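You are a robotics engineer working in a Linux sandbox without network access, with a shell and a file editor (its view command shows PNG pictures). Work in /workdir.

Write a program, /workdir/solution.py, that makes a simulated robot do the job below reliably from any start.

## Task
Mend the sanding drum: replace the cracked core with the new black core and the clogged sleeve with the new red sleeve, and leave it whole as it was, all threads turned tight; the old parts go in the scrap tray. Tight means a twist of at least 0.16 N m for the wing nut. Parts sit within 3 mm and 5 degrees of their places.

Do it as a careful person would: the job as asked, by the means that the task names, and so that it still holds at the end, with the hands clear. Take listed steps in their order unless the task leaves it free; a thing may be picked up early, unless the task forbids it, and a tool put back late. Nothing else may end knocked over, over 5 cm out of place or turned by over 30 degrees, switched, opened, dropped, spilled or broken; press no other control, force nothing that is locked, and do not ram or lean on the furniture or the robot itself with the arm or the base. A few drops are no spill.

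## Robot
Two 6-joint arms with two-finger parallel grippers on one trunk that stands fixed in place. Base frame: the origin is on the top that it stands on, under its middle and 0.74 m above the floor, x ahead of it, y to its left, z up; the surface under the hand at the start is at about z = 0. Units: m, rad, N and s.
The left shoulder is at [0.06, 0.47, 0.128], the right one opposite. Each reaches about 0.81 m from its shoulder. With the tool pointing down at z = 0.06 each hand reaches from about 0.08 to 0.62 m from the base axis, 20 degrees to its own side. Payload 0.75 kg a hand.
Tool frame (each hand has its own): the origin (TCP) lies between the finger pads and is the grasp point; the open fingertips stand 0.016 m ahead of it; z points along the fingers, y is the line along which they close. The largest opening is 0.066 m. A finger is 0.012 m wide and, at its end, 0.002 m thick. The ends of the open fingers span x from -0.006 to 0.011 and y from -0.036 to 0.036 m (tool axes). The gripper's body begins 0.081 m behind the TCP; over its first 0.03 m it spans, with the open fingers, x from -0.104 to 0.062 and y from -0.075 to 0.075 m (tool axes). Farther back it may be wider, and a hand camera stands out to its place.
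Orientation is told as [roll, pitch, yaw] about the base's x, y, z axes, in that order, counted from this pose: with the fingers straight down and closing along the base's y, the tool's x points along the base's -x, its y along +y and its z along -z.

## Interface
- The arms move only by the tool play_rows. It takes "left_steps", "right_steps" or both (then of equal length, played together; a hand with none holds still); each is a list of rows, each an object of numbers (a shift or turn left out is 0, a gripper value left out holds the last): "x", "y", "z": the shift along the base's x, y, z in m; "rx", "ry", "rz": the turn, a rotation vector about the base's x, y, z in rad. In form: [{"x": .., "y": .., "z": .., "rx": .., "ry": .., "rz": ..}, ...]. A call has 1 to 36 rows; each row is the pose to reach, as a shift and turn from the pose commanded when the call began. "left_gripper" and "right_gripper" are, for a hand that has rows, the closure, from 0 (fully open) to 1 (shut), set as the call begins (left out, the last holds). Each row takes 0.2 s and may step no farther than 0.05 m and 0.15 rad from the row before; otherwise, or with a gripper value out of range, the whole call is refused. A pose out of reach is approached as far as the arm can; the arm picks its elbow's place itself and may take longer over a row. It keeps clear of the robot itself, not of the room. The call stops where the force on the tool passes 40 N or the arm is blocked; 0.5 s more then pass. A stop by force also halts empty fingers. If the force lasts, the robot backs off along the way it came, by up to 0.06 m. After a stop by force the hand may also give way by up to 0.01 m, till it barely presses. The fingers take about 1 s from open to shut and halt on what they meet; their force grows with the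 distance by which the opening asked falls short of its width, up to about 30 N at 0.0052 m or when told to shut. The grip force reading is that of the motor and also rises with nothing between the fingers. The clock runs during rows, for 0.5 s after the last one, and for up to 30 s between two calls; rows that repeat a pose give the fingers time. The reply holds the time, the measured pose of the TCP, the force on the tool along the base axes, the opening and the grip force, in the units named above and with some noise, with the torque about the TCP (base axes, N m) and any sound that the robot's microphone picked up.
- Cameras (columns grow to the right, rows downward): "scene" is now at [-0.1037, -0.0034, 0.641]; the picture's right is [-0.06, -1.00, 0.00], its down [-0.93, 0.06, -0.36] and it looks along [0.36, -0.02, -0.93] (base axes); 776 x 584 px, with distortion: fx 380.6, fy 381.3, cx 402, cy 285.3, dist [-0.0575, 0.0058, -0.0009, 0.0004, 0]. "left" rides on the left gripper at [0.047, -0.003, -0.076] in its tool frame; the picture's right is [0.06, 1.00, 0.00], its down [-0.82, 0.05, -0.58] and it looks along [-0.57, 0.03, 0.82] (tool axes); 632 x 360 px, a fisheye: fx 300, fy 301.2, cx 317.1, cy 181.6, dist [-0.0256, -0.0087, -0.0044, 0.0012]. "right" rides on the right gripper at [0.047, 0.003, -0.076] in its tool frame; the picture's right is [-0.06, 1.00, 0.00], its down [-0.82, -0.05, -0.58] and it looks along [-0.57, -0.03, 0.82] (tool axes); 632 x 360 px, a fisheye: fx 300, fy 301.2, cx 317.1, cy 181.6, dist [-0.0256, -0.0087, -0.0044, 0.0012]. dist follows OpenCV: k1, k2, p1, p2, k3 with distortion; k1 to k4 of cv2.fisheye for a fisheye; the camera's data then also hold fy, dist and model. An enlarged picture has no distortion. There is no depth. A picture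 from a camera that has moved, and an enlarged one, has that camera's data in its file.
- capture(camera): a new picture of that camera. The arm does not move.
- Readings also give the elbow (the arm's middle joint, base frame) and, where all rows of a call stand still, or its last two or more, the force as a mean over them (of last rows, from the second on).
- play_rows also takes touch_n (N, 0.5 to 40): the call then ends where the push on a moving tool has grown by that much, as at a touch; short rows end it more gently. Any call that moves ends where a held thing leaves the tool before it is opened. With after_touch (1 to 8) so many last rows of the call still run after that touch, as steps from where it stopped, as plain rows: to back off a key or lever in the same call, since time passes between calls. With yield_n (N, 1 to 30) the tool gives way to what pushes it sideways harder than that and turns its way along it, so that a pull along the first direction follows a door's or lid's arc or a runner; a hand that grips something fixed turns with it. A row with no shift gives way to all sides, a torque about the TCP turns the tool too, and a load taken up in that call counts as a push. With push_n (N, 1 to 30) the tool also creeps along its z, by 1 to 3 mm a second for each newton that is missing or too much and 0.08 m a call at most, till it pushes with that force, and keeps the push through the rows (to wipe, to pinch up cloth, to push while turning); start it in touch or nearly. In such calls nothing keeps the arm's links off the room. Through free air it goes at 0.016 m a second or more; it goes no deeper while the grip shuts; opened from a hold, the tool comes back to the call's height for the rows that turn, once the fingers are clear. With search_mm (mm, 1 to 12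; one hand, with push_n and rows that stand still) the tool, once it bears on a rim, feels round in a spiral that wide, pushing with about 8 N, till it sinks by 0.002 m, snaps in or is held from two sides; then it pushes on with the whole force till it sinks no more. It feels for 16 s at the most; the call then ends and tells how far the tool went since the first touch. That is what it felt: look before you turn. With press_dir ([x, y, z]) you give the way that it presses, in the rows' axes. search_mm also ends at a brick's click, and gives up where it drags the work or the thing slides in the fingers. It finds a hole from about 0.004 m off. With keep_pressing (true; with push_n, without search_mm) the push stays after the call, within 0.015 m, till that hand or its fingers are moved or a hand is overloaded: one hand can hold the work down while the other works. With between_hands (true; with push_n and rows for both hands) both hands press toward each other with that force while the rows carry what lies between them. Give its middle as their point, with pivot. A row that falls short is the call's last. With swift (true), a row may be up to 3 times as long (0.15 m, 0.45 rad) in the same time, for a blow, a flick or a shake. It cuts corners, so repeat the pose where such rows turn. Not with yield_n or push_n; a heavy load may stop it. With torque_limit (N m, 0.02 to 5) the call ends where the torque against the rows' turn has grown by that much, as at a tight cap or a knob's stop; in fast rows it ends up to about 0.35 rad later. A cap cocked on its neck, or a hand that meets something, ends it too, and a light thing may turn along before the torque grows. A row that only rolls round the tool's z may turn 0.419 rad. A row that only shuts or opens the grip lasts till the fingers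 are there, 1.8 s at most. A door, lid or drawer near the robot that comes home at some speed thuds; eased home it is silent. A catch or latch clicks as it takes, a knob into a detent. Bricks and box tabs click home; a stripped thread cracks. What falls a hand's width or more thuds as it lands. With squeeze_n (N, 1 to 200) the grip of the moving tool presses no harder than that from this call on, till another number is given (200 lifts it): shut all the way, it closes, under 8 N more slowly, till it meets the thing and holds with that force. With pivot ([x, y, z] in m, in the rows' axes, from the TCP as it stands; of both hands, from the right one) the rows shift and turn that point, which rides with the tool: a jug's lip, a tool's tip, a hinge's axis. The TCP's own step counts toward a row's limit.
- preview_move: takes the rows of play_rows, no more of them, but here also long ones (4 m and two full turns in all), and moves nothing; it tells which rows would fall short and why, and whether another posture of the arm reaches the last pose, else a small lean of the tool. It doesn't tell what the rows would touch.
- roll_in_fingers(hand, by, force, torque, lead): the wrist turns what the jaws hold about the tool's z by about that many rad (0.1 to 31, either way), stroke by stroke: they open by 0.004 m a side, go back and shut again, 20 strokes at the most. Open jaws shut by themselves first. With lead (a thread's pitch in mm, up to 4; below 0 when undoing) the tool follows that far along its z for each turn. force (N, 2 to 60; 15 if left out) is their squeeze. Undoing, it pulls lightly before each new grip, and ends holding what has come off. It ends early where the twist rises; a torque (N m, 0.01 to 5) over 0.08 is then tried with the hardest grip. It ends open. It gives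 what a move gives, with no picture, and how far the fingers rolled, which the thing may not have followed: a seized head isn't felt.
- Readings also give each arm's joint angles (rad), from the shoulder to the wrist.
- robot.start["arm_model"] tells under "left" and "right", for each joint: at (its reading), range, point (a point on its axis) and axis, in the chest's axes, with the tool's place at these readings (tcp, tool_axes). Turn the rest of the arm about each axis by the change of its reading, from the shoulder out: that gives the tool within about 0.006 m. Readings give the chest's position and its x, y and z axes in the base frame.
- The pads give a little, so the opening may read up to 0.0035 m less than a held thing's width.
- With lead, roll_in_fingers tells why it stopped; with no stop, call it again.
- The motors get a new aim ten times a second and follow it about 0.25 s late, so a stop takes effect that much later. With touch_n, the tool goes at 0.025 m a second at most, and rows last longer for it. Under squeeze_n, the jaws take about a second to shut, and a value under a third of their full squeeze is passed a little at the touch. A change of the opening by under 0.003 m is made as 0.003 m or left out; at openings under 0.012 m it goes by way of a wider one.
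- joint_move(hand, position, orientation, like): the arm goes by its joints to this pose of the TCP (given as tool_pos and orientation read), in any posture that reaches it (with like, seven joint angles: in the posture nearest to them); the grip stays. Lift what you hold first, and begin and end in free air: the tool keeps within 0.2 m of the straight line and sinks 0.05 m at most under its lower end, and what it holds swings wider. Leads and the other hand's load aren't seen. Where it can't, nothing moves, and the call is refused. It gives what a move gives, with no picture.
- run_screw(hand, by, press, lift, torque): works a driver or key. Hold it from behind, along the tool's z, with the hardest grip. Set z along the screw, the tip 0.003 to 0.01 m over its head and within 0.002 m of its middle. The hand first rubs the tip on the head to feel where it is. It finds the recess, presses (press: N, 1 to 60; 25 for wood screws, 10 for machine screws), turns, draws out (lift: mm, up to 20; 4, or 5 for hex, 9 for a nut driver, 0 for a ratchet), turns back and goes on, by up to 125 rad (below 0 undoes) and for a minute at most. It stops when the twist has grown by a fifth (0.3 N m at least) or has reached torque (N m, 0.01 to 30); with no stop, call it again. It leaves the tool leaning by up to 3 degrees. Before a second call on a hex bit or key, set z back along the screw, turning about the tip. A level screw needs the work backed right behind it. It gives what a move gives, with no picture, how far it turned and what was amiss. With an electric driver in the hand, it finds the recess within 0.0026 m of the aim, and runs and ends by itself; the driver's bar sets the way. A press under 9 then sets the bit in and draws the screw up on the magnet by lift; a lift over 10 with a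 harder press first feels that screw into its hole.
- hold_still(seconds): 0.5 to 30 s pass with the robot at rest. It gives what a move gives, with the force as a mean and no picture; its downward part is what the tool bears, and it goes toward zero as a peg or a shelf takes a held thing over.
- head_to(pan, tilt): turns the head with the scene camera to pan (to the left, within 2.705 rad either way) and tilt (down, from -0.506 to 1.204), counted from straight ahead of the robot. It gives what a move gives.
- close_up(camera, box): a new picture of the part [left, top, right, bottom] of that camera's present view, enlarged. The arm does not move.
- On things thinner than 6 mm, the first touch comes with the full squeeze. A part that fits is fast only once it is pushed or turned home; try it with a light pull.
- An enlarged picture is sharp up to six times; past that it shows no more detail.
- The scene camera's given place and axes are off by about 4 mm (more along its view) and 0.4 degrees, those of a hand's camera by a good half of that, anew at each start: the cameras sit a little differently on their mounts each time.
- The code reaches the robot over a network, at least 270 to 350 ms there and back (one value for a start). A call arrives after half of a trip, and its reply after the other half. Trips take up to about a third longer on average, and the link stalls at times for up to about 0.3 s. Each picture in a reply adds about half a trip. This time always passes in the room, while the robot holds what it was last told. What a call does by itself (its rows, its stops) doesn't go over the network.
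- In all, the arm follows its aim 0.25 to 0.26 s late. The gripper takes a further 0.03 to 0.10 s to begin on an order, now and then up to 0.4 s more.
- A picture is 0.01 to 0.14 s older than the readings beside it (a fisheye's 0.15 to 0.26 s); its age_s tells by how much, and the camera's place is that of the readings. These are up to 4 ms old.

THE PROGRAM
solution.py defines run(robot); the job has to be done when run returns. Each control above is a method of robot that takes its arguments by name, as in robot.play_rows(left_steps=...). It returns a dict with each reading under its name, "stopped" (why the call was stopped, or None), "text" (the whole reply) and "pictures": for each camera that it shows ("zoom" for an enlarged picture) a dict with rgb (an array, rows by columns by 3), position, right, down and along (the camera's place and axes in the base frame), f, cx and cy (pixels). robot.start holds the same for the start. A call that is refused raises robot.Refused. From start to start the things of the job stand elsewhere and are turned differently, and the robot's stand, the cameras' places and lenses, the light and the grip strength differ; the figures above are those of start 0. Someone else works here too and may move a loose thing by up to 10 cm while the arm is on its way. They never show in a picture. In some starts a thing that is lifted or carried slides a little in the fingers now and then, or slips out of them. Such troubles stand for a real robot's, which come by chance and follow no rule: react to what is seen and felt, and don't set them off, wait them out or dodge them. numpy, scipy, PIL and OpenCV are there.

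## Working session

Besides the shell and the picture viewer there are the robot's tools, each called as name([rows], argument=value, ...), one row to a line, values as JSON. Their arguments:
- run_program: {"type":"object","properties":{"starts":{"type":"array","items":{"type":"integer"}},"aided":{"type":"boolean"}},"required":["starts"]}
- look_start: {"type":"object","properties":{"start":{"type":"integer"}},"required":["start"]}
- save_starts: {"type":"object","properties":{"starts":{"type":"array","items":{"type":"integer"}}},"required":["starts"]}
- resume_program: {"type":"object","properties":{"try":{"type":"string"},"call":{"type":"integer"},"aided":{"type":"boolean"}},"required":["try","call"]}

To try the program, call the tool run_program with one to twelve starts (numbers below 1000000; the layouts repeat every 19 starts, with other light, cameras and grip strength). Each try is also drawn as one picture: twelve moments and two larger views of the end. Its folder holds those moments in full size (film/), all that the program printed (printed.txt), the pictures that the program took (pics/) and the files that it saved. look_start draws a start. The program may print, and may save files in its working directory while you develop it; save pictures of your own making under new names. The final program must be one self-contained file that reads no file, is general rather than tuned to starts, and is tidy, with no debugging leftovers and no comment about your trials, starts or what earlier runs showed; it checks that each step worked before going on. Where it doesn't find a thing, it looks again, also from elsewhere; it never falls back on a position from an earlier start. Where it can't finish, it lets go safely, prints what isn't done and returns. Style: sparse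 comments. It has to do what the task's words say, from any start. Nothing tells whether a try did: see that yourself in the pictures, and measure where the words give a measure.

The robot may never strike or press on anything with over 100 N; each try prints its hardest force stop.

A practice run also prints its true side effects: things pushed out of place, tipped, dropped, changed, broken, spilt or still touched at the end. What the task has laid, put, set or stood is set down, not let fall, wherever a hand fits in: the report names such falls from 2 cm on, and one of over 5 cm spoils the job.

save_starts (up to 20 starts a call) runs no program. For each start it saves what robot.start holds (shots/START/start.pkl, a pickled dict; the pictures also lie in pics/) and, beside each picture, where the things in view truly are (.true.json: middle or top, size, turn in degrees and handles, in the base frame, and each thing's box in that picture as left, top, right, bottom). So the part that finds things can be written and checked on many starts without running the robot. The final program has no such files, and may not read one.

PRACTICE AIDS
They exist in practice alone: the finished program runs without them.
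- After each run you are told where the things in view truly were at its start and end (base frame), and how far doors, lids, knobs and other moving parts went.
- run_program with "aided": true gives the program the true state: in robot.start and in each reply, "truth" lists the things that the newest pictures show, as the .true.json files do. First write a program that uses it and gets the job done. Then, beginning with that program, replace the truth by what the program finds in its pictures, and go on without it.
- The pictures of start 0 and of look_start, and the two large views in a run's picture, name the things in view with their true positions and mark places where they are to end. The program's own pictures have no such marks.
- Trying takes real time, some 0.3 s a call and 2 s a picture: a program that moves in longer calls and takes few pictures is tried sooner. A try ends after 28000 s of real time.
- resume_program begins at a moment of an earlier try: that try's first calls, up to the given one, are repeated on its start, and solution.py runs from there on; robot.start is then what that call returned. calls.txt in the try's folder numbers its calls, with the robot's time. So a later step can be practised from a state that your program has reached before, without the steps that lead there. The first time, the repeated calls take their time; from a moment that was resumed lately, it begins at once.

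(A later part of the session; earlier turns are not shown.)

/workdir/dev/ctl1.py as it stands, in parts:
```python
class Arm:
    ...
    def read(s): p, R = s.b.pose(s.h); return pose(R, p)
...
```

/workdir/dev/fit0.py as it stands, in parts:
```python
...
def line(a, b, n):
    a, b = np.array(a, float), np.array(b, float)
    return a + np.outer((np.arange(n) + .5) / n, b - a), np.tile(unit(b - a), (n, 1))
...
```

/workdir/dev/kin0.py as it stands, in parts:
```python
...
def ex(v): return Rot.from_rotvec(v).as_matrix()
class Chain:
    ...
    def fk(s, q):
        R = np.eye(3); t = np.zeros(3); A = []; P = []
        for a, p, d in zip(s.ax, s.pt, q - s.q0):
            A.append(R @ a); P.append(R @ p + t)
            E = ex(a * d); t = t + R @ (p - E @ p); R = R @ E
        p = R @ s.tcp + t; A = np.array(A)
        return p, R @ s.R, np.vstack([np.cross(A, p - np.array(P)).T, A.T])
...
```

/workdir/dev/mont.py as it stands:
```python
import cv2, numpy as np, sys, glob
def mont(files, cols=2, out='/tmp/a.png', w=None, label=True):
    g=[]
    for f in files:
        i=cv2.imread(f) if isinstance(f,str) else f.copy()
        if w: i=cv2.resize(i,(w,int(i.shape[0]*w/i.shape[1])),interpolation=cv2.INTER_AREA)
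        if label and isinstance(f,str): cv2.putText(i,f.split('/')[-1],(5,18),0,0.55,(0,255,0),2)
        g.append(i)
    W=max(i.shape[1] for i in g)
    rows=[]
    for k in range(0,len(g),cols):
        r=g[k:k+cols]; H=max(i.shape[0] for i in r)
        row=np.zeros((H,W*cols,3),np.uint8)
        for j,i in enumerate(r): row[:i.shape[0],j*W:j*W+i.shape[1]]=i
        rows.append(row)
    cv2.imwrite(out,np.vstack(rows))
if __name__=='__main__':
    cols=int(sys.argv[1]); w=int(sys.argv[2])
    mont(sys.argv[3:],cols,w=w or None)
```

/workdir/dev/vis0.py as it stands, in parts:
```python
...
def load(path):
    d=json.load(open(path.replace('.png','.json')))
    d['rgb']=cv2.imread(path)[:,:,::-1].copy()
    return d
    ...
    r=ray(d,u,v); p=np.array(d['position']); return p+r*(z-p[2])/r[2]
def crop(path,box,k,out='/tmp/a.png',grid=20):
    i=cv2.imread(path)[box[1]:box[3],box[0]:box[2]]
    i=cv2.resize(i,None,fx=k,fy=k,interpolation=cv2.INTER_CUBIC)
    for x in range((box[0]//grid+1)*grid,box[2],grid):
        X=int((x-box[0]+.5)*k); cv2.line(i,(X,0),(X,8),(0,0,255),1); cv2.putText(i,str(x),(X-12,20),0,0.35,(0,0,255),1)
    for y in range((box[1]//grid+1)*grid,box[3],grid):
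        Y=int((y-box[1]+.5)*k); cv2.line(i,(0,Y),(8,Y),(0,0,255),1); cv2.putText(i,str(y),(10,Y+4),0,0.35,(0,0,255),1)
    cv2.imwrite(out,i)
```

run_program(starts=[0,18,10,7,20,37], aided=true)

```text
start 0: the program ran to its end; ended at 108 s after 69 calls; force stops 0; side effects: drum core is still touched; picture: runs/012_start0/film.png
truly, at the start (base frame, m): guide wheel middle [0.2, -0.01, 0.068], turned -90.0 degrees; black core middle [0.18, 0.303, 0.025], turned 166.0 degrees; red sleeve middle [0.007, 0.253, 0.025], turned -158.0 degrees; clamp washer middle [0.2, -0.01, 0.13], turned -90.0 degrees; wing nut middle [0.2, -0.01, 0.149], turned -90.0 degrees; cracked core middle [0.2, -0.01, 0.099], turned -90.0 degrees; clogged sleeve middle [0.2, -0.01, 0.099], turned -90.0 degrees; scrap tray top [0.161, -0.278, 0.004], turned -99.0 degrees; oil can middle [0.53, 0.52, 0.093], turned -60.0 degrees; scrap tray middle [0.161, -0.278, 0.018], turned -99.0 degrees
truly, at the end (base frame, m): guide wheel middle [0.2, -0.01, 0.068], turned -90.0 degrees; black core middle [0.251, 0.018, 0.262], turned 135.0 degrees; red sleeve middle [0.007, 0.253, 0.025], turned -158.0 degrees; clamp washer middle [0.2, -0.01, 0.13], turned -90.0 degrees; wing nut middle [0.2, -0.01, 0.149], turned -90.0 degrees; cracked core middle [0.2, -0.01, 0.099], turned -90.0 degrees; clogged sleeve middle [0.2, -0.01, 0.099], turned -90.0 degrees; scrap tray top [0.161, -0.278, 0.004], turned -99.0 degrees; leaflet middle [0.416, -0.065, 0.133], turned -84.0 degrees; scrap tray middle [0.161, -0.278, 0.018], turned -99.0 degrees
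Thu Dec 24 21:54:21 2026
1 jm t 1.6 p [0.1809, 0.3025, 0.2474] o [0.012, 0.009, -0.002] F [3.6, -4.6, 3.5] T [0.15, 0.1, 0.01] w 0.066 ff 0.1 stop None
time: 1.6
left_tool_pos: [0.1809, 0.3025, 0.2474]
left_orientation: [0.012, 0.009, -0.002]
left_force: [3.6, -4.6, 3.5]
left_torque: [0.15, 0.1, 0.01]
left_grip_width: 0.066
left_finger_force: 0.1
lef
[ 0.0024 -0.0122 -0.0003 -0.0002 -0.0025  0.0044]
10 grip 1 0.042 17.1 [179.6 302.8  39. ]
12 l up at [178.1 305.2 148. ] err [-1.9  2.2 -2. ] [ 0.3 -0.  -0.1] lag [ -2 -15 -20   4   5  -5] F [0.5, 0.1, -6.8] w 0.0418
     black core [0.178, 0.309, 0.134] y167.0 t0
175.876473903656 Thu Dec 24 21:57:17 2026

start 18: the program ran to its end; ended at 105 s after 65 calls; force stops 0; side effects: drum core is still touched; picture: runs/012_start18/film.png
truly, at the start (base frame, m): guide wheel middle [0.3, 0.09, 0.068], turned -90.0 degrees; black core middle [0.219, 0.196, 0.025], turned 176.0 degrees; red sleeve middle [0.308, 0.283, 0.025], turned 82.0 degrees; clamp washer middle [0.3, 0.09, 0.13], turned -90.0 degrees; wing nut middle [0.3, 0.09, 0.149], turned -90.0 degrees; clogged sleeve middle [0.3, 0.09, 0.099], turned -90.0 degrees; scrap tray top [0.272, -0.207, 0.004], turned -79.0 degrees; scrap tray middle [0.272, -0.207, 0.018], turned -79.0 degrees
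truly, at the end (base frame, m): guide wheel middle [0.3, 0.09, 0.068], turned -90.0 degrees; black core middle [0.228, 0.025, 0.225], turned 150.0 degrees; red sleeve middle [0.308, 0.283, 0.025], turned 82.0 degrees; clamp washer middle [0.3, 0.09, 0.13], turned -90.0 degrees; wing nut middle [0.3, 0.09, 0.149], turned -90.0 degrees; clogged sleeve middle [0.3, 0.09, 0.099], turned -90.0 degrees; scrap tray top [0.272, -0.207, 0.004], turned -79.0 degrees; scrap tray middle [0.272, -0.207, 0.018], turned -79.0 degrees; leaflet middle [0.553, -0.02, 0.133], turned -81.0 degrees
Thu Dec 24 21:53:52 2026
1 jm t 1.3 p [0.2201, 0.1954, 0.2452] o [0.016, 0.009, -0.002] F [3.2, -4.7, 4.4] T [0.21, 0.07, -0.04] w 0.066 ff 0.1 stop None
time: 1.3
left_tool_pos: [0.2201, 0.1954, 0.2452]
left_orientation: [0.016, 0.009, -0.002]
left_force: [3.2, -4.7, 4.4]
left_torque: [0.21, 0.07, -0.04]
left_grip_width: 0.066
left_finger_force: 0.1
l
[ 0.0018 -0.0148 -0.0003  0.0003 -0.0032  0.0039]
6 grip 1 0.0435 16.9 [218.5 194.7  39.3]
8 l up at [218.1 198.9 149.2] err [-0.9  2.9 -0.8] [-0.3  0.  -0.2] lag [  3 -18 -20  -5   9   9] F [0.7, -0.7, -6.7] w 0.0432
     black core [0.22, 0.208, 0.135] y175.0 t0
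175.29273796081543 Thu Dec 24 21:56:47 2026

start 10: the program ran to its end; ended at 121 s after 70 calls; force stops 0; side effects: drum core is still touched; picture: runs/012_start10/film.png
truly, at the start (base frame, m): guide wheel middle [0.3, 0.04, 0.068], turned -90.0 degrees; black core middle [0.247, 0.283, 0.025], turned 170.0 degrees; red sleeve middle [0.294, 0.157, 0.025], turned -171.0 degrees; clamp washer middle [0.3, 0.04, 0.13], turned -90.0 degrees; wing nut middle [0.3, 0.04, 0.149], turned -90.0 degrees; clogged sleeve middle [0.3, 0.04, 0.099], turned -90.0 degrees; scrap tray top [0.174, -0.149, 0.004], turned -79.0 degrees
truly, at the end (base frame, m): guide wheel middle [0.3, 0.04, 0.068], turned -90.0 degrees; black core middle [0.216, 0.033, 0.243], turned -171.0 degrees; red sleeve middle [0.294, 0.157, 0.025], turned -171.0 degrees; clamp washer middle [0.3, 0.04, 0.13], turned -90.0 degrees; wing nut middle [0.3, 0.04, 0.149], turned -90.0 degrees; clogged sleeve middle [0.3, 0.04, 0.099], turned -90.0 degrees; scrap tray top [0.174, -0.149, 0.004], turned -79.0 degrees; scrap tray middle [0.174, -0.149, 0.018], turned -79.0 degrees; leaflet middle [0.482, -0.077, 0.133], turned -89.0 degrees
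Thu Dec 24 21:54:23 2026
1 jm t 1.6 p [0.2483, 0.2825, 0.2456] o [0.017, 0.014, -0.002] F [4.8, -4.5, 3.0] T [0.13, 0.11, -0.03] w 0.0659 ff 0.1 stop None
time: 1.6
left_tool_pos: [0.2483, 0.2825, 0.2456]
left_orientation: [0.017, 0.014, -0.002]
left_force: [4.8, -4.5, 3.0]
left_torque: [0.13, 0.11, -0.03]
left_grip_width: 0.0659
left_finger_force: 0.1

[ 0.0005 -0.0177  0.001   0.0022 -0.0052  0.0027]
11 grip 1 0.0424 16.3 [246.9 282.8  42.8]
13 l up at [244.5 284.4 149.4] err [-2.5  1.4 -0.6] [-0.1  0.1  0.2] lag [ -1 -12 -19  -3   3  -4] F [0.7, -0.1, -6.0] w 0.0424
     black core [0.245, 0.282, 0.132] y169.0 t1
187.01142573356628 Thu Dec 24 21:57:30 2026

start 7: the program ran to its end; ended at 119 s after 68 calls; force stops 0; side effects: drum core is still touched; picture: runs/012_start7/film.png
truly, at the start (base frame, m): guide wheel middle [0.25, 0.09, 0.068], turned -90.0 degrees; black core middle [0.321, 0.333, 0.025], turned -32.0 degrees; red sleeve middle [0.227, 0.25, 0.025], turned -161.0 degrees; clamp washer middle [0.25, 0.09, 0.13], turned -90.0 degrees; wing nut middle [0.25, 0.09, 0.149], turned -90.0 degrees; clogged sleeve middle [0.25, 0.09, 0.099], turned -90.0 degrees; scrap tray top [0.114, -0.188, 0.004], turned -118.0 degrees; leaflet middle [0.533, 0.208, 0.133], turned -80.0 degrees
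truly, at the end (base frame, m): guide wheel middle [0.25, 0.09, 0.068], turned -90.0 degrees; black core middle [0.217, -0.005, 0.216], turned -86.0 degrees; red sleeve middle [0.227, 0.25, 0.025], turned -161.0 degrees; clamp washer middle [0.25, 0.09, 0.13], turned -90.0 degrees; wing nut middle [0.25, 0.09, 0.149], turned -90.0 degrees; clogged sleeve middle [0.25, 0.09, 0.099], turned -90.0 degrees; scrap tray top [0.114, -0.188, 0.004], turned -118.0 degrees; scrap tray middle [0.114, -0.188, 0.018], turned -118.0 degrees; leaflet middle [0.533, 0.208, 0.133], turned -80.0 degrees
Thu Dec 24 21:53:52 2026
1 jm t 1.4 p [0.3207, 0.3342, 0.2498] o [0.0, 0.005, 0.004] F [-0.2, -0.6, 4.2] T [0.1, 0.15, -0.02] w 0.066 ff 0.1 stop None
time: 1.4
left_tool_pos: [0.3207, 0.3342, 0.2498]
left_orientation: [0.0, 0.005, 0.004]
left_force: [-0.2, -0.6, 4.2]
left_torque: [0.1, 0.15, -0.02]
left_grip_width: 0.066
left_finger_force: 0.1
left
[ 0.0047 -0.0002 -0.0005 -0.0023 -0.0037  0.0006]
9 grip 1 0.043 19.2 [320.4 332.6  39.9]
11 l up at [319.8 333.2 150.1] err [-1.2  0.2  0.1] [-0.  -0.   0.3] lag [ -1 -25 -15   0   5  -4] F [1.2, 0.2, -6.1] w 0.0429
     black core [0.32, 0.335, 0.136] y-32.0 t0
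195.17983555793762 Thu Dec 24 21:57:08 2026

start 20: the program ran to its end; ended at 112 s after 67 calls; force stops 0; side effects: drum core is still touched; picture: runs/012_start20/film.png
truly, at the start (base frame, m): guide wheel middle [0.3, 0.09, 0.068], turned -90.0 degrees; black core middle [0.197, 0.394, 0.025], turned 142.0 degrees; red sleeve middle [0.212, 0.269, 0.025], turned 114.0 degrees; clamp washer middle [0.3, 0.09, 0.13], turned -90.0 degrees; wing nut middle [0.3, 0.09, 0.149], turned -90.0 degrees; clogged sleeve middle [0.3, 0.09, 0.099], turned -90.0 degrees; scrap tray top [0.167, -0.215, 0.004], turned -93.0 degrees; scrap tray middle [0.167, -0.215, 0.018], turned -93.0 degrees
truly, at the end (base frame, m): guide wheel middle [0.3, 0.09, 0.068], turned -90.0 degrees; black core middle [0.207, 0.066, 0.254], turned 129.0 degrees; red sleeve middle [0.212, 0.269, 0.025], turned 114.0 degrees; clamp washer middle [0.3, 0.09, 0.13], turned -90.0 degrees; wing nut middle [0.3, 0.09, 0.149], turned -90.0 degrees; clogged sleeve middle [0.3, 0.09, 0.099], turned -90.0 degrees; scrap tray top [0.167, -0.215, 0.004], turned -93.0 degrees; leaflet middle [0.538, -0.018, 0.133], turned -82.0 degrees; scrap tray middle [0.167, -0.215, 0.018], turned -93.0 degrees
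Thu Dec 24 21:53:52 2026
1 jm t 1.4 p [0.1976, 0.3947, 0.2495] o [0.002, 0.012, -0.002] F [4.0, -0.7, 4.9] T [0.13, 0.12, 0.0] w 0.066 ff 0.1 stop None
time: 1.4
left_tool_pos: [0.1976, 0.3947, 0.2495]
left_orientation: [0.002, 0.012, -0.002]
left_force: [4.0, -0.7, 4.9]
left_torque: [0.13, 0.12, 0.0]
left_grip_width: 0.066
left_finger_force: 0.1
lef
[ 0.0107 -0.0081  0.0026 -0.004  -0.006   0.0121]
8 grip 1 0.0424 17.0 [197.5 394.3  39.8]
10 l up at [196.1 394.6 152.4] err [-0.9  0.6  2.4] [-0.6 -0.8 -0.1] lag [  5  -4 -17   0  -1   4] F [-0.2, -1.0, -2.9] w 0.0423
     black core [0.196, 0.393, 0.138] y142.0 t1
189.43026280403137 Thu Dec 24 21:57:01 2026

start 37: the program ran to its end; ended at 105 s after 65 calls; force stops 0; side effects: drum core is still touched; picture: runs/012_start37/film.png
truly, at the start (base frame, m): guide wheel middle [0.3, 0.09, 0.068], turned -90.0 degrees; black core middle [0.219, 0.196, 0.025], turned 176.0 degrees; red sleeve middle [0.308, 0.283, 0.025], turned 82.0 degrees; clamp washer middle [0.3, 0.09, 0.13], turned -90.0 degrees; wing nut middle [0.3, 0.09, 0.149], turned -90.0 degrees; clogged sleeve middle [0.3, 0.09, 0.099], turned -90.0 degrees; scrap tray top [0.272, -0.207, 0.004], turned -79.0 degrees; scrap tray middle [0.272, -0.207, 0.018], turned -79.0 degrees; leaflet middle [0.553, -0.02, 0.133], turned -81.0 degrees
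truly, at the end (base frame, m): guide wheel middle [0.3, 0.09, 0.068], turned -90.0 degrees; black core middle [0.226, 0.028, 0.227], turned 137.0 degrees; red sleeve middle [0.308, 0.283, 0.025], turned 82.0 degrees; clamp washer middle [0.3, 0.09, 0.13], turned -90.0 degrees; wing nut middle [0.3, 0.09, 0.149], turned -90.0 degrees; clogged sleeve middle [0.3, 0.09, 0.099], turned -90.0 degrees; scrap tray top [0.272, -0.207, 0.004], turned -79.0 degrees; scrap tray middle [0.272, -0.207, 0.018], turned -79.0 degrees; leaflet middle [0.553, -0.02, 0.133], turned -81.0 degrees
Thu Dec 24 21:53:52 2026
1 jm t 1.2 p [0.2206, 0.1946, 0.2435] o [0.023, 0.012, -0.004] F [3.4, -6.3, 3.9] T [0.18, 0.06, -0.02] w 0.0661 ff 0.0 stop None
time: 1.2
left_tool_pos: [0.2206, 0.1946, 0.2435]
left_orientation: [0.023, 0.012, -0.004]
left_force: [3.4, -6.3, 3.9]
left_torque: [0.18, 0.06, -0.02]
left_grip_width: 0.0661
left_finger_force: 0.0

[ 0.0013 -0.0227  0.0023  0.0013 -0.0056  0.0055]
6 grip 1 0.0434 18.0 [218.7 196.5  38.6]
8 l up at [217.9 197.8 149.3] err [-1.1  1.8 -0.7] [-0.1 -0.1 -0.2] lag [ -1 -22 -14   1   1   3] F [0.1, -1.7, -5.7] w 0.043
     black core [0.22, 0.206, 0.135] y176.0 t0
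173.41093182563782 Thu Dec 24 21:56:46 2026
```

```bash
cd /workdir/dev; cat > a4.py <<'EOF'
import pickle, numpy as np, glob
from kin0 import *
from scipy.optimize import least_squares
np.set_printoptions(precision=2, suppress=True, linewidth=200)
for d in sorted(glob.glob('../runs/012*')):
    st=pickle.load(open(d+'/start.pkl','rb')); ch=Chain(st,'left'); D=pickle.load(open(d+'/data.pkl','rb'))
    Q=np.array([x[0] for x in D]); DIR=np.array([x[1] for x in D]); LAG=np.array([x[2] for x in D])*1000
    C=np.array([x[3]['centre'] for x in D]); TL=np.array([x[3]['tilt'] for x in D]); YW=np.array([x[3]['yaw'] for x in D])
    FK=[ch.fk(q) for q in Q]; G=np.array([f[2][2] for f in FK])  # vertical lever per joint
    print(d)
    for j in range(6):
        k=DIR[:,j]!=0
        A=np.c_[np.ones(len(Q)),DIR[:,j],G[:,j]*10,DIR[:,j]*G[:,j]*10][k]
        if j in (0,5,3): A=A[:,:2]
        x=np.linalg.lstsq(A,LAG[k,j],rcond=None)[0]
        print('  lag j',j,'coef',x,'rms',(A@x-LAG[k,j]).std().round(1),'lever',G[:,j].min().round(2),G[:,j].max().round(2))
    def res(x,mode):
        r=[]
        for q,g,dr,c,tl,yw in zip(Q,G,DIR,C,TL,YW):
            p,R,_=ch.fk(q+x[:6]*(mode>0)+x[12:18]*g*(mode>1)+x[18:24]*dr*(mode>2))
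            Ro=R@ex(x[9:12])@np.diag([-1,1,-1])@ex([0,0,np.radians(YW[0])])
            r+=list((p+R@x[6:9]-c)*1000)+[(np.degrees(np.arccos(Ro[2,2]))-tl),((np.degrees(np.arctan2(Ro[1,0],Ro[0,0]))-yw+180)%360-180)*.3]
        return np.r_[r,x[:6]/.1,x[12:18]/.2,x[18:]/.02]
    for mode in (1,2,3):
        s=least_squares(res,np.zeros(24),args=(mode,),x_scale=.01); r=s.fun[:-18].reshape(-1,5)
        print('  mode',mode,'rms',r.std(0),'off',np.degrees(s.x[:6]),'grip',s.x[6:9]*1000,'sag',np.degrees(s.x[12:18]) if mode>1 else '','bl',np.degrees(s.x[18:]) if mode>2 else '')
EOF
python3 a4.py
```

```text
../runs/012_start0
  lag j 0 coef [-0.49  3.18] rms 2.7 lever -0.0 -0.0
  lag j 1 coef [ 7.66  2.62  6.48 -2.41] rms 3.9 lever -0.5 -0.24
  lag j 2 coef [ 7.67  1.61  4.87 -1.8 ] rms 8.9 lever -0.35 -0.21
  lag j 3 coef [0.55 2.72] rms 2.2 lever -0.04 0.05
  lag j 4 coef [-1.68  3.68  3.39 -0.34] rms 5.4 lever -0.05 0.07
  lag j 5 coef [-0.73  3.18] rms 3.4 lever -0.0 0.0
  mode 1 rms [0.36 0.59 0.42 0.31 0.07] off [-0.19  0.11 -0.   -0.34  0.7   0.  ] grip [ 0.44  0.82 13.51] sag  bl 
  mode 2 rms [0.36 0.56 0.34 0.3  0.07] off [-0.18  0.31 -0.31 -0.33  0.63  0.  ] grip [ 0.48  0.99 12.71] sag [ 0.    0.32 -1.28  3.95  3.08 -0.  ] bl 
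  mode 3 rms [0.35 0.55 0.33 0.3  0.07] off [-0.2   0.3  -0.29 -0.3   0.63 -0.  ] grip [ 0.49  1.   12.76] sag [ 0.    0.31 -1.2   3.62  3.01 -0.  ] bl [-0.02 -0.02 -0.   -0.   -0.02  0.03]
../runs/012_start10
  lag j 0 coef [-0.84  1.81] rms 2.9 lever -0.0 -0.0
  lag j 1 coef [ 5.29  2.54  5.64 -2.15] rms 3.9 lever -0.52 -0.22
  lag j 2 coef [-10.9    6.5   -0.39  -0.54] rms 4.1 lever -0.35 -0.23
  lag j 3 coef [0.22 4.03] rms 2.7 lever -0.03 0.06
  lag j 4 coef [ 0.56  2.91  6.33 -1.51] rms 5.5 lever -0.07 0.07
  lag j 5 coef [-0.9   3.77] rms 3.7 lever -0.0 0.0
  mode 1 rms [0.92 0.97 2.02 0.77 0.45] off [ 0.58  0.2   0.35 -1.18 -1.36  0.  ] grip [ 1.45 -1.04 18.69] sag  bl 
  mode 2 rms [0.75 0.89 1.88 0.65 0.45] off [ 0.6  -1.49  1.88 -1.24 -1.96 -0.  ] grip [ 1.45 -1.06 20.46] sag [ 0.   -2.68  3.66  0.01 -4.48 -0.  ] bl 
  mode 3 rms [0.73 0.9  1.83 0.65 0.45] off [ 0.61 -1.43  2.14 -1.24 -1.96  0.  ] grip [ 1.49 -1.01 20.37] sag [ 0.   -2.59  4.59  0.38 -5.4  -0.  ] bl [-0.02 -0.06  0.02 -0.03  0.02 -0.07]
../runs/012_start18
  lag j 0 coef [0.16 1.6 ] rms 2.8 lever -0.0 -0.0
  lag j 1 coef [-2.07 -2.06  3.   -3.59] rms 6.4 lever -0.51 -0.22
  lag j 2 coef [-17.28  -2.65  -2.25  -3.24] rms 3.6 lever -0.33 -0.25
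  lag j 3 coef [-0.15  3.06] rms 2.8 lever -0.06 0.05
  lag j 4 coef [ 3.26  2.28  9.35 -2.73] rms 8.0 lever -0.03 0.05
  lag j 5 coef [0.76 2.89] rms 4.0 lever -0.0 0.0
  mode 1 rms [0.69 1.34 0.82 1.34 1.11] off [-0.68  0.82 -1.03 -0.22  2.57 -0.  ] grip [-0.59  1.14 17.24] sag  bl 
  mode 2 rms [0.77 1.25 0.73 1.31 1.11] off [-0.68  0.11 -1.72 -0.16  2.18 -0.  ] grip [-0.77  1.36 17.34] sag [-0.   -1.14 -3.47 -0.04  7.66 -0.  ] bl 
  mode 3 rms [0.8  1.22 0.73 1.31 1.11] off [-0.68  0.12 -1.62 -0.17  2.15  0.  ] grip [-0.69  1.36 17.34] sag [-0.   -1.12 -3.14  0.03  8.31  0.  ] bl [-0.03  0.    0.02 -0.04 -0.03  0.14]
../runs/012_start20
  lag j 0 coef [1.21 2.11] rms 3.0 lever -0.0 -0.0
  lag j 1 coef [ 2.92 -1.9   4.78 -3.27] rms 2.9 lever -0.53 -0.23
  lag j 2 coef [-26.18   9.25  -5.76   0.47] rms 4.3 lever -0.36 -0.26
  lag j 3 coef [0.49 2.86] rms 2.3 lever -0.05 0.05
  lag j 4 coef [ 0.77  2.7   9.55 -1.79] rms 3.9 lever -0.06 0.04
  lag j 5 coef [1.23 2.76] rms 3.3 lever -0.0 0.0
  mode 1 rms [0.42 0.38 0.36 0.61 0.49] off [-0.4  -0.11 -0.03  0.9   0.34 -0.  ] grip [-1.36  0.62 15.88] sag  bl 
  mode 2 rms [0.41 0.38 0.36 0.6  0.49] off [-0.4  -0.3   0.08  0.9   0.31 -0.  ] grip [-1.42  0.6  16.41] sag [ 0.   -0.27  0.35 -1.3  -1.05  0.  ] bl 
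  mode 3 rms [0.41 0.38 0.36 0.6  0.49] off [-0.4  -0.31  0.06  0.9   0.31  0.  ] grip [-1.44  0.6  16.42] sag [ 0.   -0.28  0.27 -1.17 -0.91  0.  ] bl [ 0.01  0.01 -0.   -0.01 -0.   -0.09]
../runs/012_start37
  lag j 0 coef [0.47 1.43] rms 2.7 lever -0.0 -0.0
  lag j 1 coef [ 3.13  4.25  4.18 -1.6 ] rms 6.0 lever -0.51 -0.22
  lag j 2 coef [-10.79  -8.82  -0.24  -5.16] rms 5.1 lever -0.33 -0.25
  lag j 3 coef [-0.77  3.29] rms 2.6 lever -0.06 0.05
  lag j 4 coef [ 1.02  2.63  6.46 -7.85] rms 6.9 lever -0.03 0.05
  lag j 5 coef [0.21 1.78] rms 3.8 lever -0.0 0.0
  mode 1 rms [0.8  1.41 0.52 0.45 0.1 ] off [-0.5   0.11 -0.59 -0.48  2.04 -0.  ] grip [ 0.11  1.13 16.23] sag  bl 
  mode 2 rms [0.67 1.29 0.53 0.37 0.1 ] off [-0.49  2.01 -0.8  -0.55  2.49 -0.  ] grip [ 0.38  1.03 12.29] sag [-0.    2.73  0.12  4.61 10.69 -0.  ] bl 
  mode 3 rms [0.68 1.26 0.53 0.37 0.09] off [-0.49  2.03 -0.69 -0.55  2.48 -0.  ] grip [ 0.4   1.04 12.18] sag [ 0.    2.75  0.43  4.85 11.82 -0.  ] bl [-0.02 -0.01  0.   -0.03 -0.07  0.03]
../runs/012_start7
  lag j 0 coef [-0.15  2.81] rms 3.4 lever -0.0 -0.0
  lag j 1 coef [-6.97 -1.47  1.78 -3.13] rms 5.8 lever -0.52 -0.21
  lag j 2 coef [-11.89   7.5   -0.73   0.76] rms 9.7 lever -0.35 -0.23
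  lag j 3 coef [1.15 2.91] rms 2.3 lever -0.05 0.06
  lag j 4 coef [ 2.24  3.97  5.57 -0.44] rms 6.4 lever -0.05 0.06
  lag j 5 coef [-0.3   2.41] rms 3.5 lever -0.0 0.0
  mode 1 rms [0.49 0.91 0.39 0.28 0.09] off [ 0.    0.25 -0.51 -0.74  1.13  0.  ] grip [-0.36 -0.16 15.05] sag  bl 
  mode 2 rms [0.55 0.74 0.37 0.3  0.09] off [-0.01  0.1  -0.97 -0.77  1.32  0.  ] grip [-0.05 -0.24 16.9 ] sag [ 0.   -0.13 -0.75 -3.86 -4.4   0.  ] bl 
  mode 3 rms [0.54 0.72 0.36 0.31 0.09] off [-0.01  0.11 -0.99 -0.75  1.32 -0.  ] grip [ 0.01 -0.18 16.95] sag [ 0.   -0.11 -0.75 -4.62 -4.39 -0.  ] bl [-0.03  0.   -0.    0.01 -0.01 -0.  ]
```

```bash
cd /workdir/dev; cat > a5.py <<'EOF'
import pickle, numpy as np, glob
from kin0 import *
from scipy.optimize import least_squares
import matplotlib; matplotlib.use('Agg'); import matplotlib.pyplot as plt
fig,ax=plt.subplots(6,3,figsize=(15,13))
for i,d in enumerate(sorted(glob.glob('../runs/012*'))):
    st=pickle.load(open(d+'/start.pkl','rb')); ch=Chain(st,'left'); D=pickle.load(open(d+'/data.pkl','rb'))
    Q=np.array([x[0] for x in D]); DIR=np.array([x[1] for x in D]); LAG=np.array([x[2] for x in D])*1000
    C=np.array([x[3]['centre'] for x in D]); TL=np.array([x[3]['tilt'] for x in D]); YW=np.array([x[3]['yaw'] for x in D])
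    FK=[ch.fk(q) for q in Q]; G=np.array([f[2][2] for f in FK])
    def res(x):
        r=[]
        for q,g,dr,c,tl,yw in zip(Q,G,DIR,C,TL,YW):
            p,R,_=ch.fk(q+x[:6])
            Ro=R@ex(x[9:12])@np.diag([-1,1,-1])@ex([0,0,np.radians(YW[0])])
            r+=list((p+R@x[6:9]-c)*1000)+[(np.degrees(np.arccos(Ro[2,2]))-tl),((np.degrees(np.arctan2(Ro[1,0],Ro[0,0]))-yw+180)%360-180)*.3]
        return np.r_[r,x[:6]/.1]
    s=least_squares(res,np.zeros(12),x_scale=.01); r=s.fun[:-6].reshape(-1,5)
    ax[i,0].plot(r); ax[i,0].set_title(d); ax[i,0].plot(G[:,4]*50,'k:')
    ax[i,1].scatter(G[:,1],LAG[:,1],c=DIR[:,1],cmap='brg',s=12); ax[i,1].scatter(G[:,2]+.5,LAG[:,2],c=DIR[:,2],cmap='brg',s=12)
    ax[i,2].scatter(G[:,4],LAG[:,4],c=DIR[:,4],cmap='brg',s=12)
plt.tight_layout(); plt.savefig('/tmp/a.png',dpi=90)
EOF
python3 a5.py
```

```text
Traceback (most recent call last):
  File "/workdir/dev/a5.py", line 4, in <module>
    import matplotlib; matplotlib.use('Agg'); import matplotlib.pyplot as plt
    ^^^^^^^^^^^^^^^^^
ModuleNotFoundError: No module named 'matplotlib'
```

View /tmp/a.png

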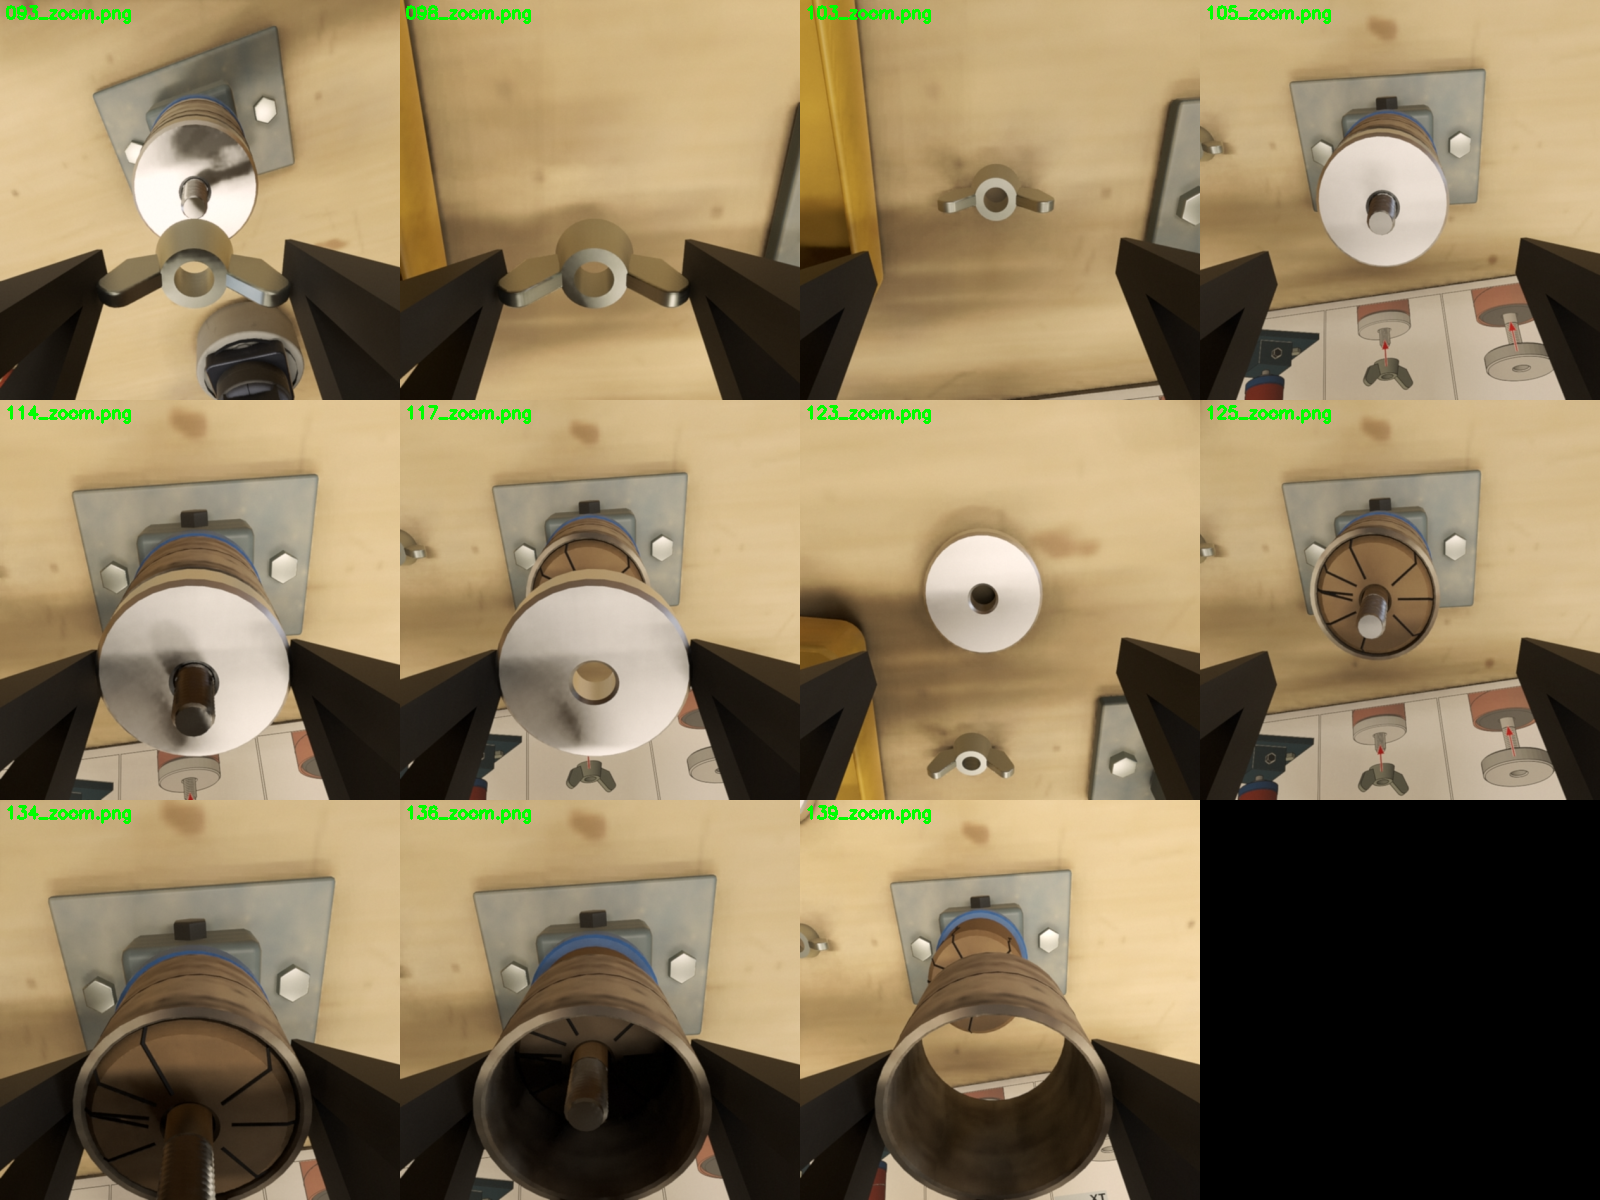

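```bash
cd /workdir/dev; cat > plot.py <<'EOF'
import numpy as np, cv2
COL=[(0,0,220),(0,160,0),(220,0,0),(200,0,200),(0,160,200),(0,0,0)]
def panel(series,title='',W=440,H=200,yr=None):
    im=np.full((H,W,3),255,np.uint8)
    X=np.concatenate([s[0] for s in series]); Y=np.concatenate([s[1] for s in series])
    x0,x1=X.min(),X.max(); y0,y1=yr or (Y.min(),Y.max())
    f=lambda x,y:(int(35+(x-x0)/(x1-x0+1e-12)*(W-45)),int(H-15-(y-y0)/(y1-y0+1e-12)*(H-30)))
    for y in np.linspace(y0,y1,5): cv2.line(im,f(x0,y),f(x1,y),(220,220,220)); cv2.putText(im,'%.3g'%y,(0,f(x0,y)[1]+4),0,.33,(0,0,0))
    for x in np.linspace(x0,x1,5): cv2.putText(im,'%.3g'%x,(f(x,y0)[0]-12,H-2),0,.33,(0,0,0))
    for i,s in enumerate(series):
        P=[f(*p) for p in zip(s[0],s[1])]
        if len(s)>2 and s[2]=='-': cv2.polylines(im,[np.array(P)],False,COL[i%6],1,cv2.LINE_AA)
        else: [cv2.circle(im,p,2,COL[i%6],-1) for p in P]
    cv2.putText(im,title,(40,11),0,.4,(0,0,0)); return im
def grid(rows,out='/tmp/a.png'): cv2.imwrite(out,np.vstack([np.hstack(r) for r in rows]))
EOF
python3 - <<'EOF'
s=open('a5.py').read()
s=s.replace("import matplotlib; matplotlib.use('Agg'); import matplotlib.pyplot as plt\nfig,ax=plt.subplots(6,3,figsize=(15,13))","from plot import *\nrows=[]")
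s=s[:s.index("    ax[i,0].plot")]+"""    n=np.arange(len(r))
    rows.append([panel([(n,r[:,k],'-') for k in range(5)]+[(n,G[:,4]*50,'-')],d),panel([(G[DIR[:,j]==e,j]+.4*(j==2),LAG[DIR[:,j]==e,j]) for j in (1,2) for e in (-1,1)],'shoulder, elbow lag'),panel([(G[DIR[:,4]==e,4],LAG[DIR[:,4]==e,4]) for e in (-1,1)],'wrist')])
grid(rows)
"""
open('a5.py','w').write(s)
EOF
python3 a5.py
```

```text
(no output)
```

View /tmp/a.png

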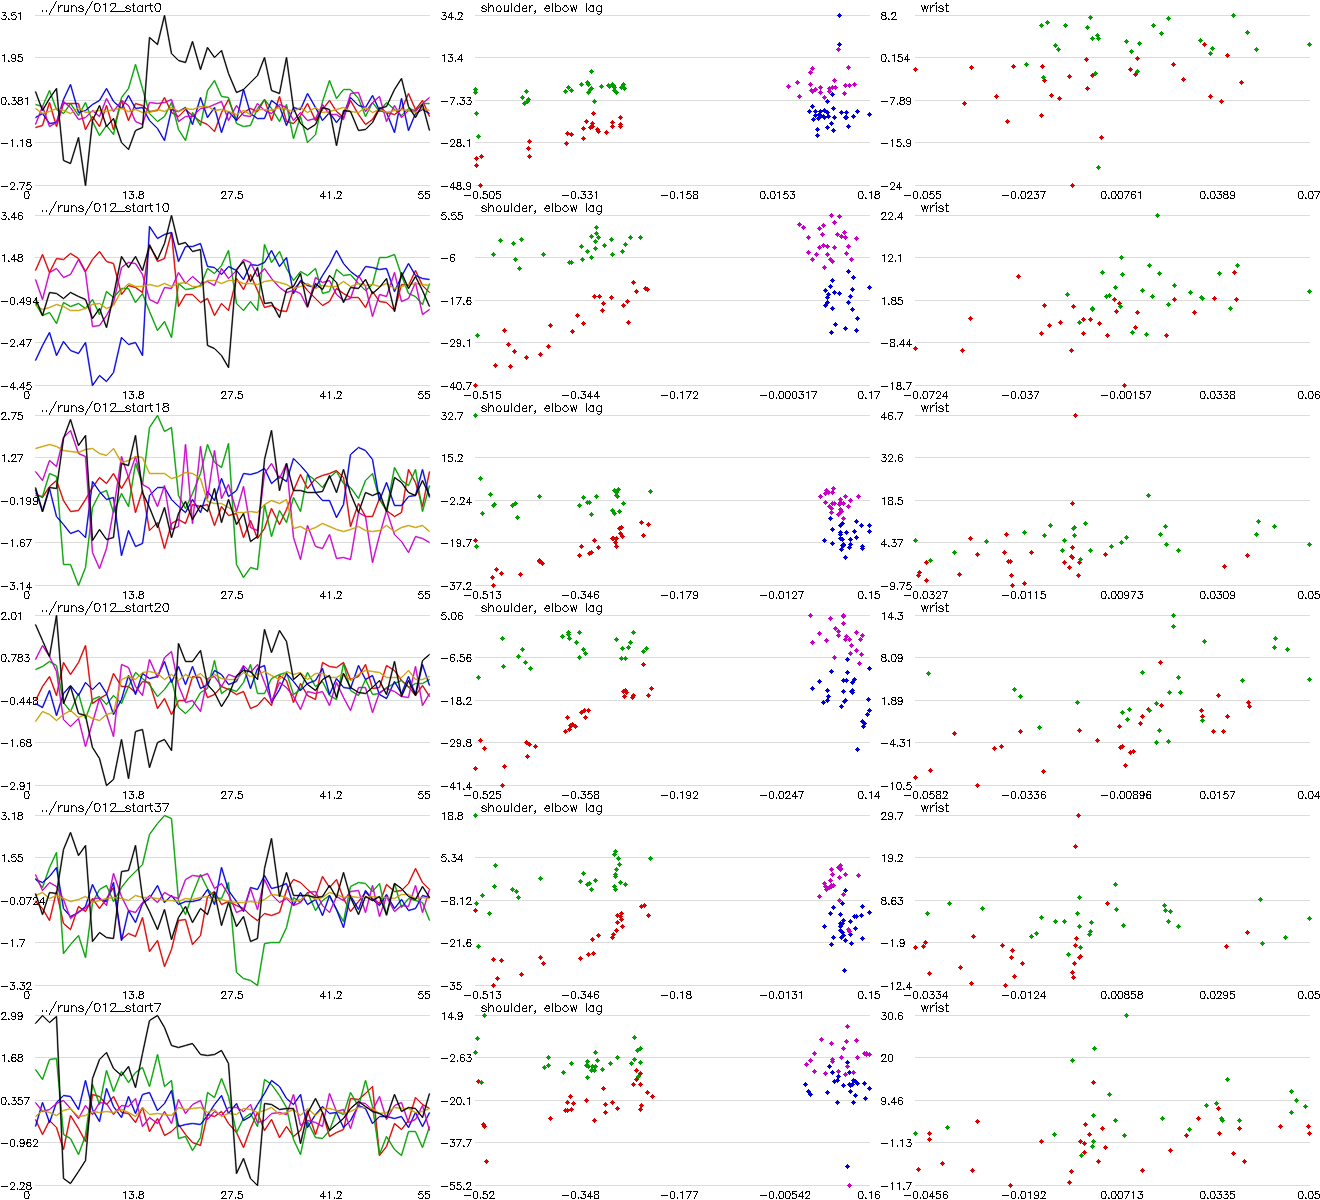

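```bash
cd /workdir; ls runs/010_start0/film | head -20; python3 - <<'EOF'
import cv2
i=cv2.imread('/workdir/runs/010_start0/film.png'); print(i.shape)
import pickle, numpy as np
d=pickle.load(open('/workdir/shots/0/start.pkl','rb'))
m=d['arm_model']['right']
for k,v in m.items(): print(k,np.round(v,4).tolist())
EOF
```

```text
00_93s.png
01_100s.png
02_113s.png
03_119s.png
04_125s.png
05_134s.png
06_154s.png
07_163s.png
08_174s.png
09_183s.png
10_205s.png
11_205s.png
(1000, 1280, 3)
at [0.0004, -0.3332, 0.0, 1.5853, -0.0014, 1.9021, 0.0024]
range [[-3.0543, 3.0543], [-1.8151, 1.2217], [0.0, 0.0], [0.0349, 3.1067], [-3.0543, 3.0543], [-1.8326, 2.1991], [-3.0543, 3.0543]]
point [[0.06, -0.47, -0.048], [0.06, -0.47, 0.0], [0.06, -0.47, 0.0], [0.0182, -0.47, 0.303], [0.2081, -0.47, 0.3657], [0.303, -0.4699, 0.397], [0.3017, -0.4701, 0.2923]]
axis [[0.0, 0.0, 1.0], [-0.0003, 1.0, 0.0], [0.0, 0.0, 0.0], [-0.0003, 1.0, 0.0], [0.9496, 0.0003, 0.3133], [0.0001, 1.0, -0.0014], [-0.0126, -0.0014, -0.9999]]Traceback (most recent call last):
  File "<stdin>", line 6, in <module>
    return _wrapfunc(a, 'round', decimals=decimals, out=out)
    return _wrapit(obj, method, *args, **kwds)
    result = getattr(arr, method)(*args, **kwds)
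numpy._core._exceptions._UFuncOutputCastingError: Cannot cast ufunc 'multiply' output from dtype('float64') to dtype('bool') with casting rule 'same_kind'
```

View /workdir/runs/010_start0/film.png

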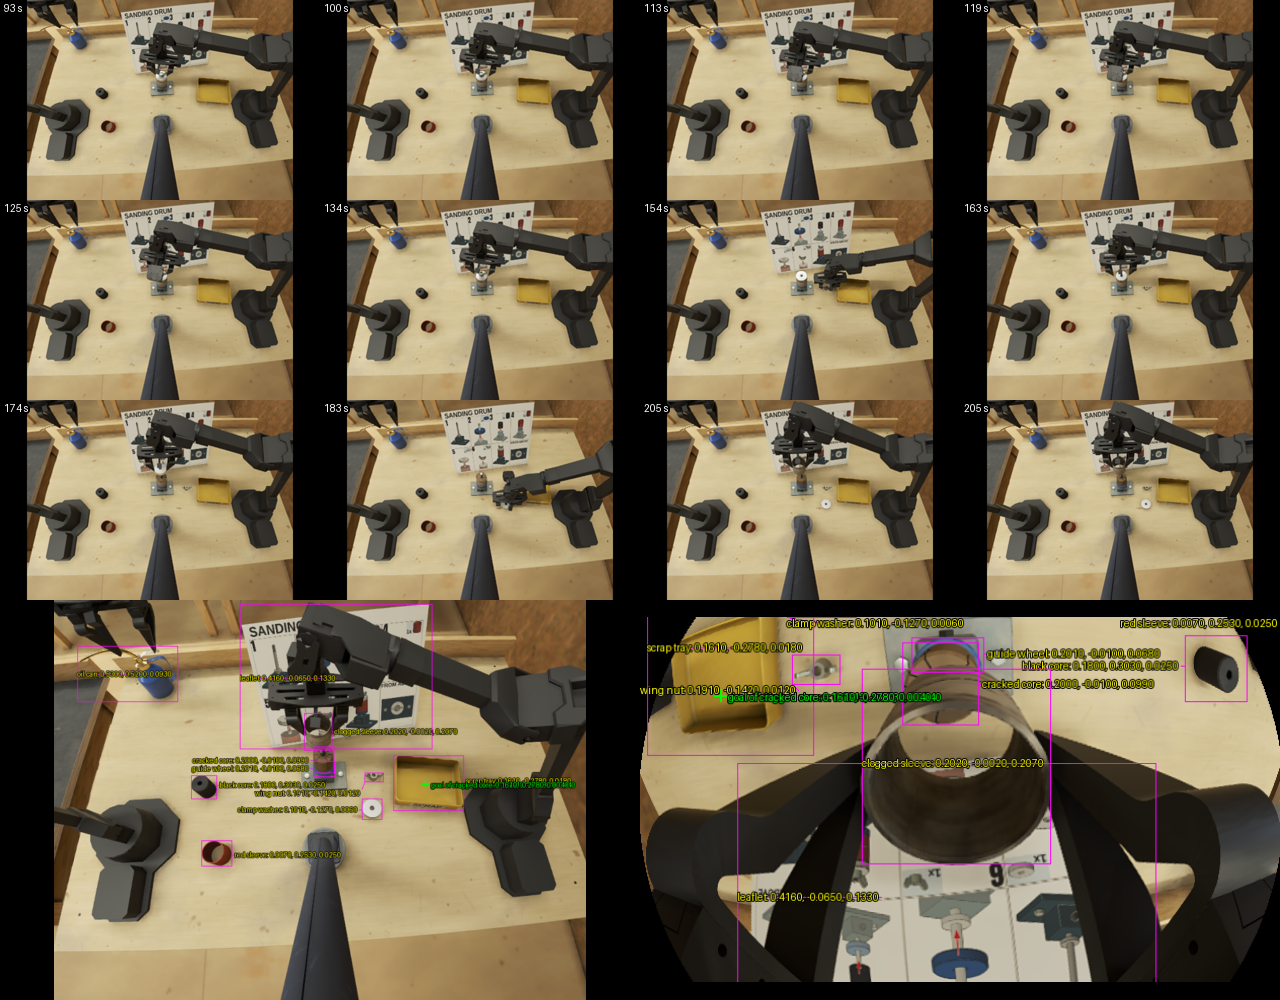

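```bash
cd /workdir; python3 - <<'EOF'
import sys; sys.path.insert(0,'dev')
from mont import mont
mont([f'shots/{s}/pics/000_scene.png' for s in range(1,17)],4,w=450,label=False)
import pickle, numpy as np
for s in range(19):
    d=pickle.load(open(f'/workdir/shots/{s}/start.pkl','rb')); p=d['pictures']['scene']
    print(s,d['head pan, tilt'],round(p['f']),np.round(p['position'],3),end=' | ')
EOF
```

```text
0 [-0.061, 1.201] 381 [-0.104 -0.003  0.641] | 1 [0.175, 1.182] 444 [-0.103  0.01   0.642] | 2 [0.152, 0.831] 346 [-0.081  0.012  0.666] | 3 [0.065, 1.201] 424 [-0.104  0.004  0.641] | 4 [0.0, 1.201] 343 [-0.104 -0.     0.641] | 5 [-0.087, 1.054] 409 [-0.093 -0.006  0.65 ] | 6 [0.065, 1.148] 418 [-0.1    0.004  0.644] | 7 [0.201, 1.091] 342 [-0.097  0.013  0.648] | 8 [-0.412, 1.014] 365 [-0.096 -0.028  0.653] | 9 [-0.065, 1.025] 419 [-0.091 -0.004  0.652] | 10 [0.122, 1.011] 377 [-0.091  0.008  0.653] | 11 [0.028, 1.093] 353 [-0.096  0.002  0.648] | 12 [-0.155, 1.07] 398 [-0.095 -0.01   0.649] | 13 [-0.058, 1.07] 428 [-0.094 -0.004  0.649] | 14 [-0.141, 1.084] 432 [-0.096 -0.009  0.648] | 15 [0.18, 1.147] 398 [-0.101  0.011  0.644] | 16 [0.227, 1.084] 426 [-0.097  0.015  0.648] | 17 [-0.136, 1.086] 351 [-0.096 -0.009  0.648] | 18 [-0.051, 0.977] 451 [-0.088 -0.004  0.655] | 
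```

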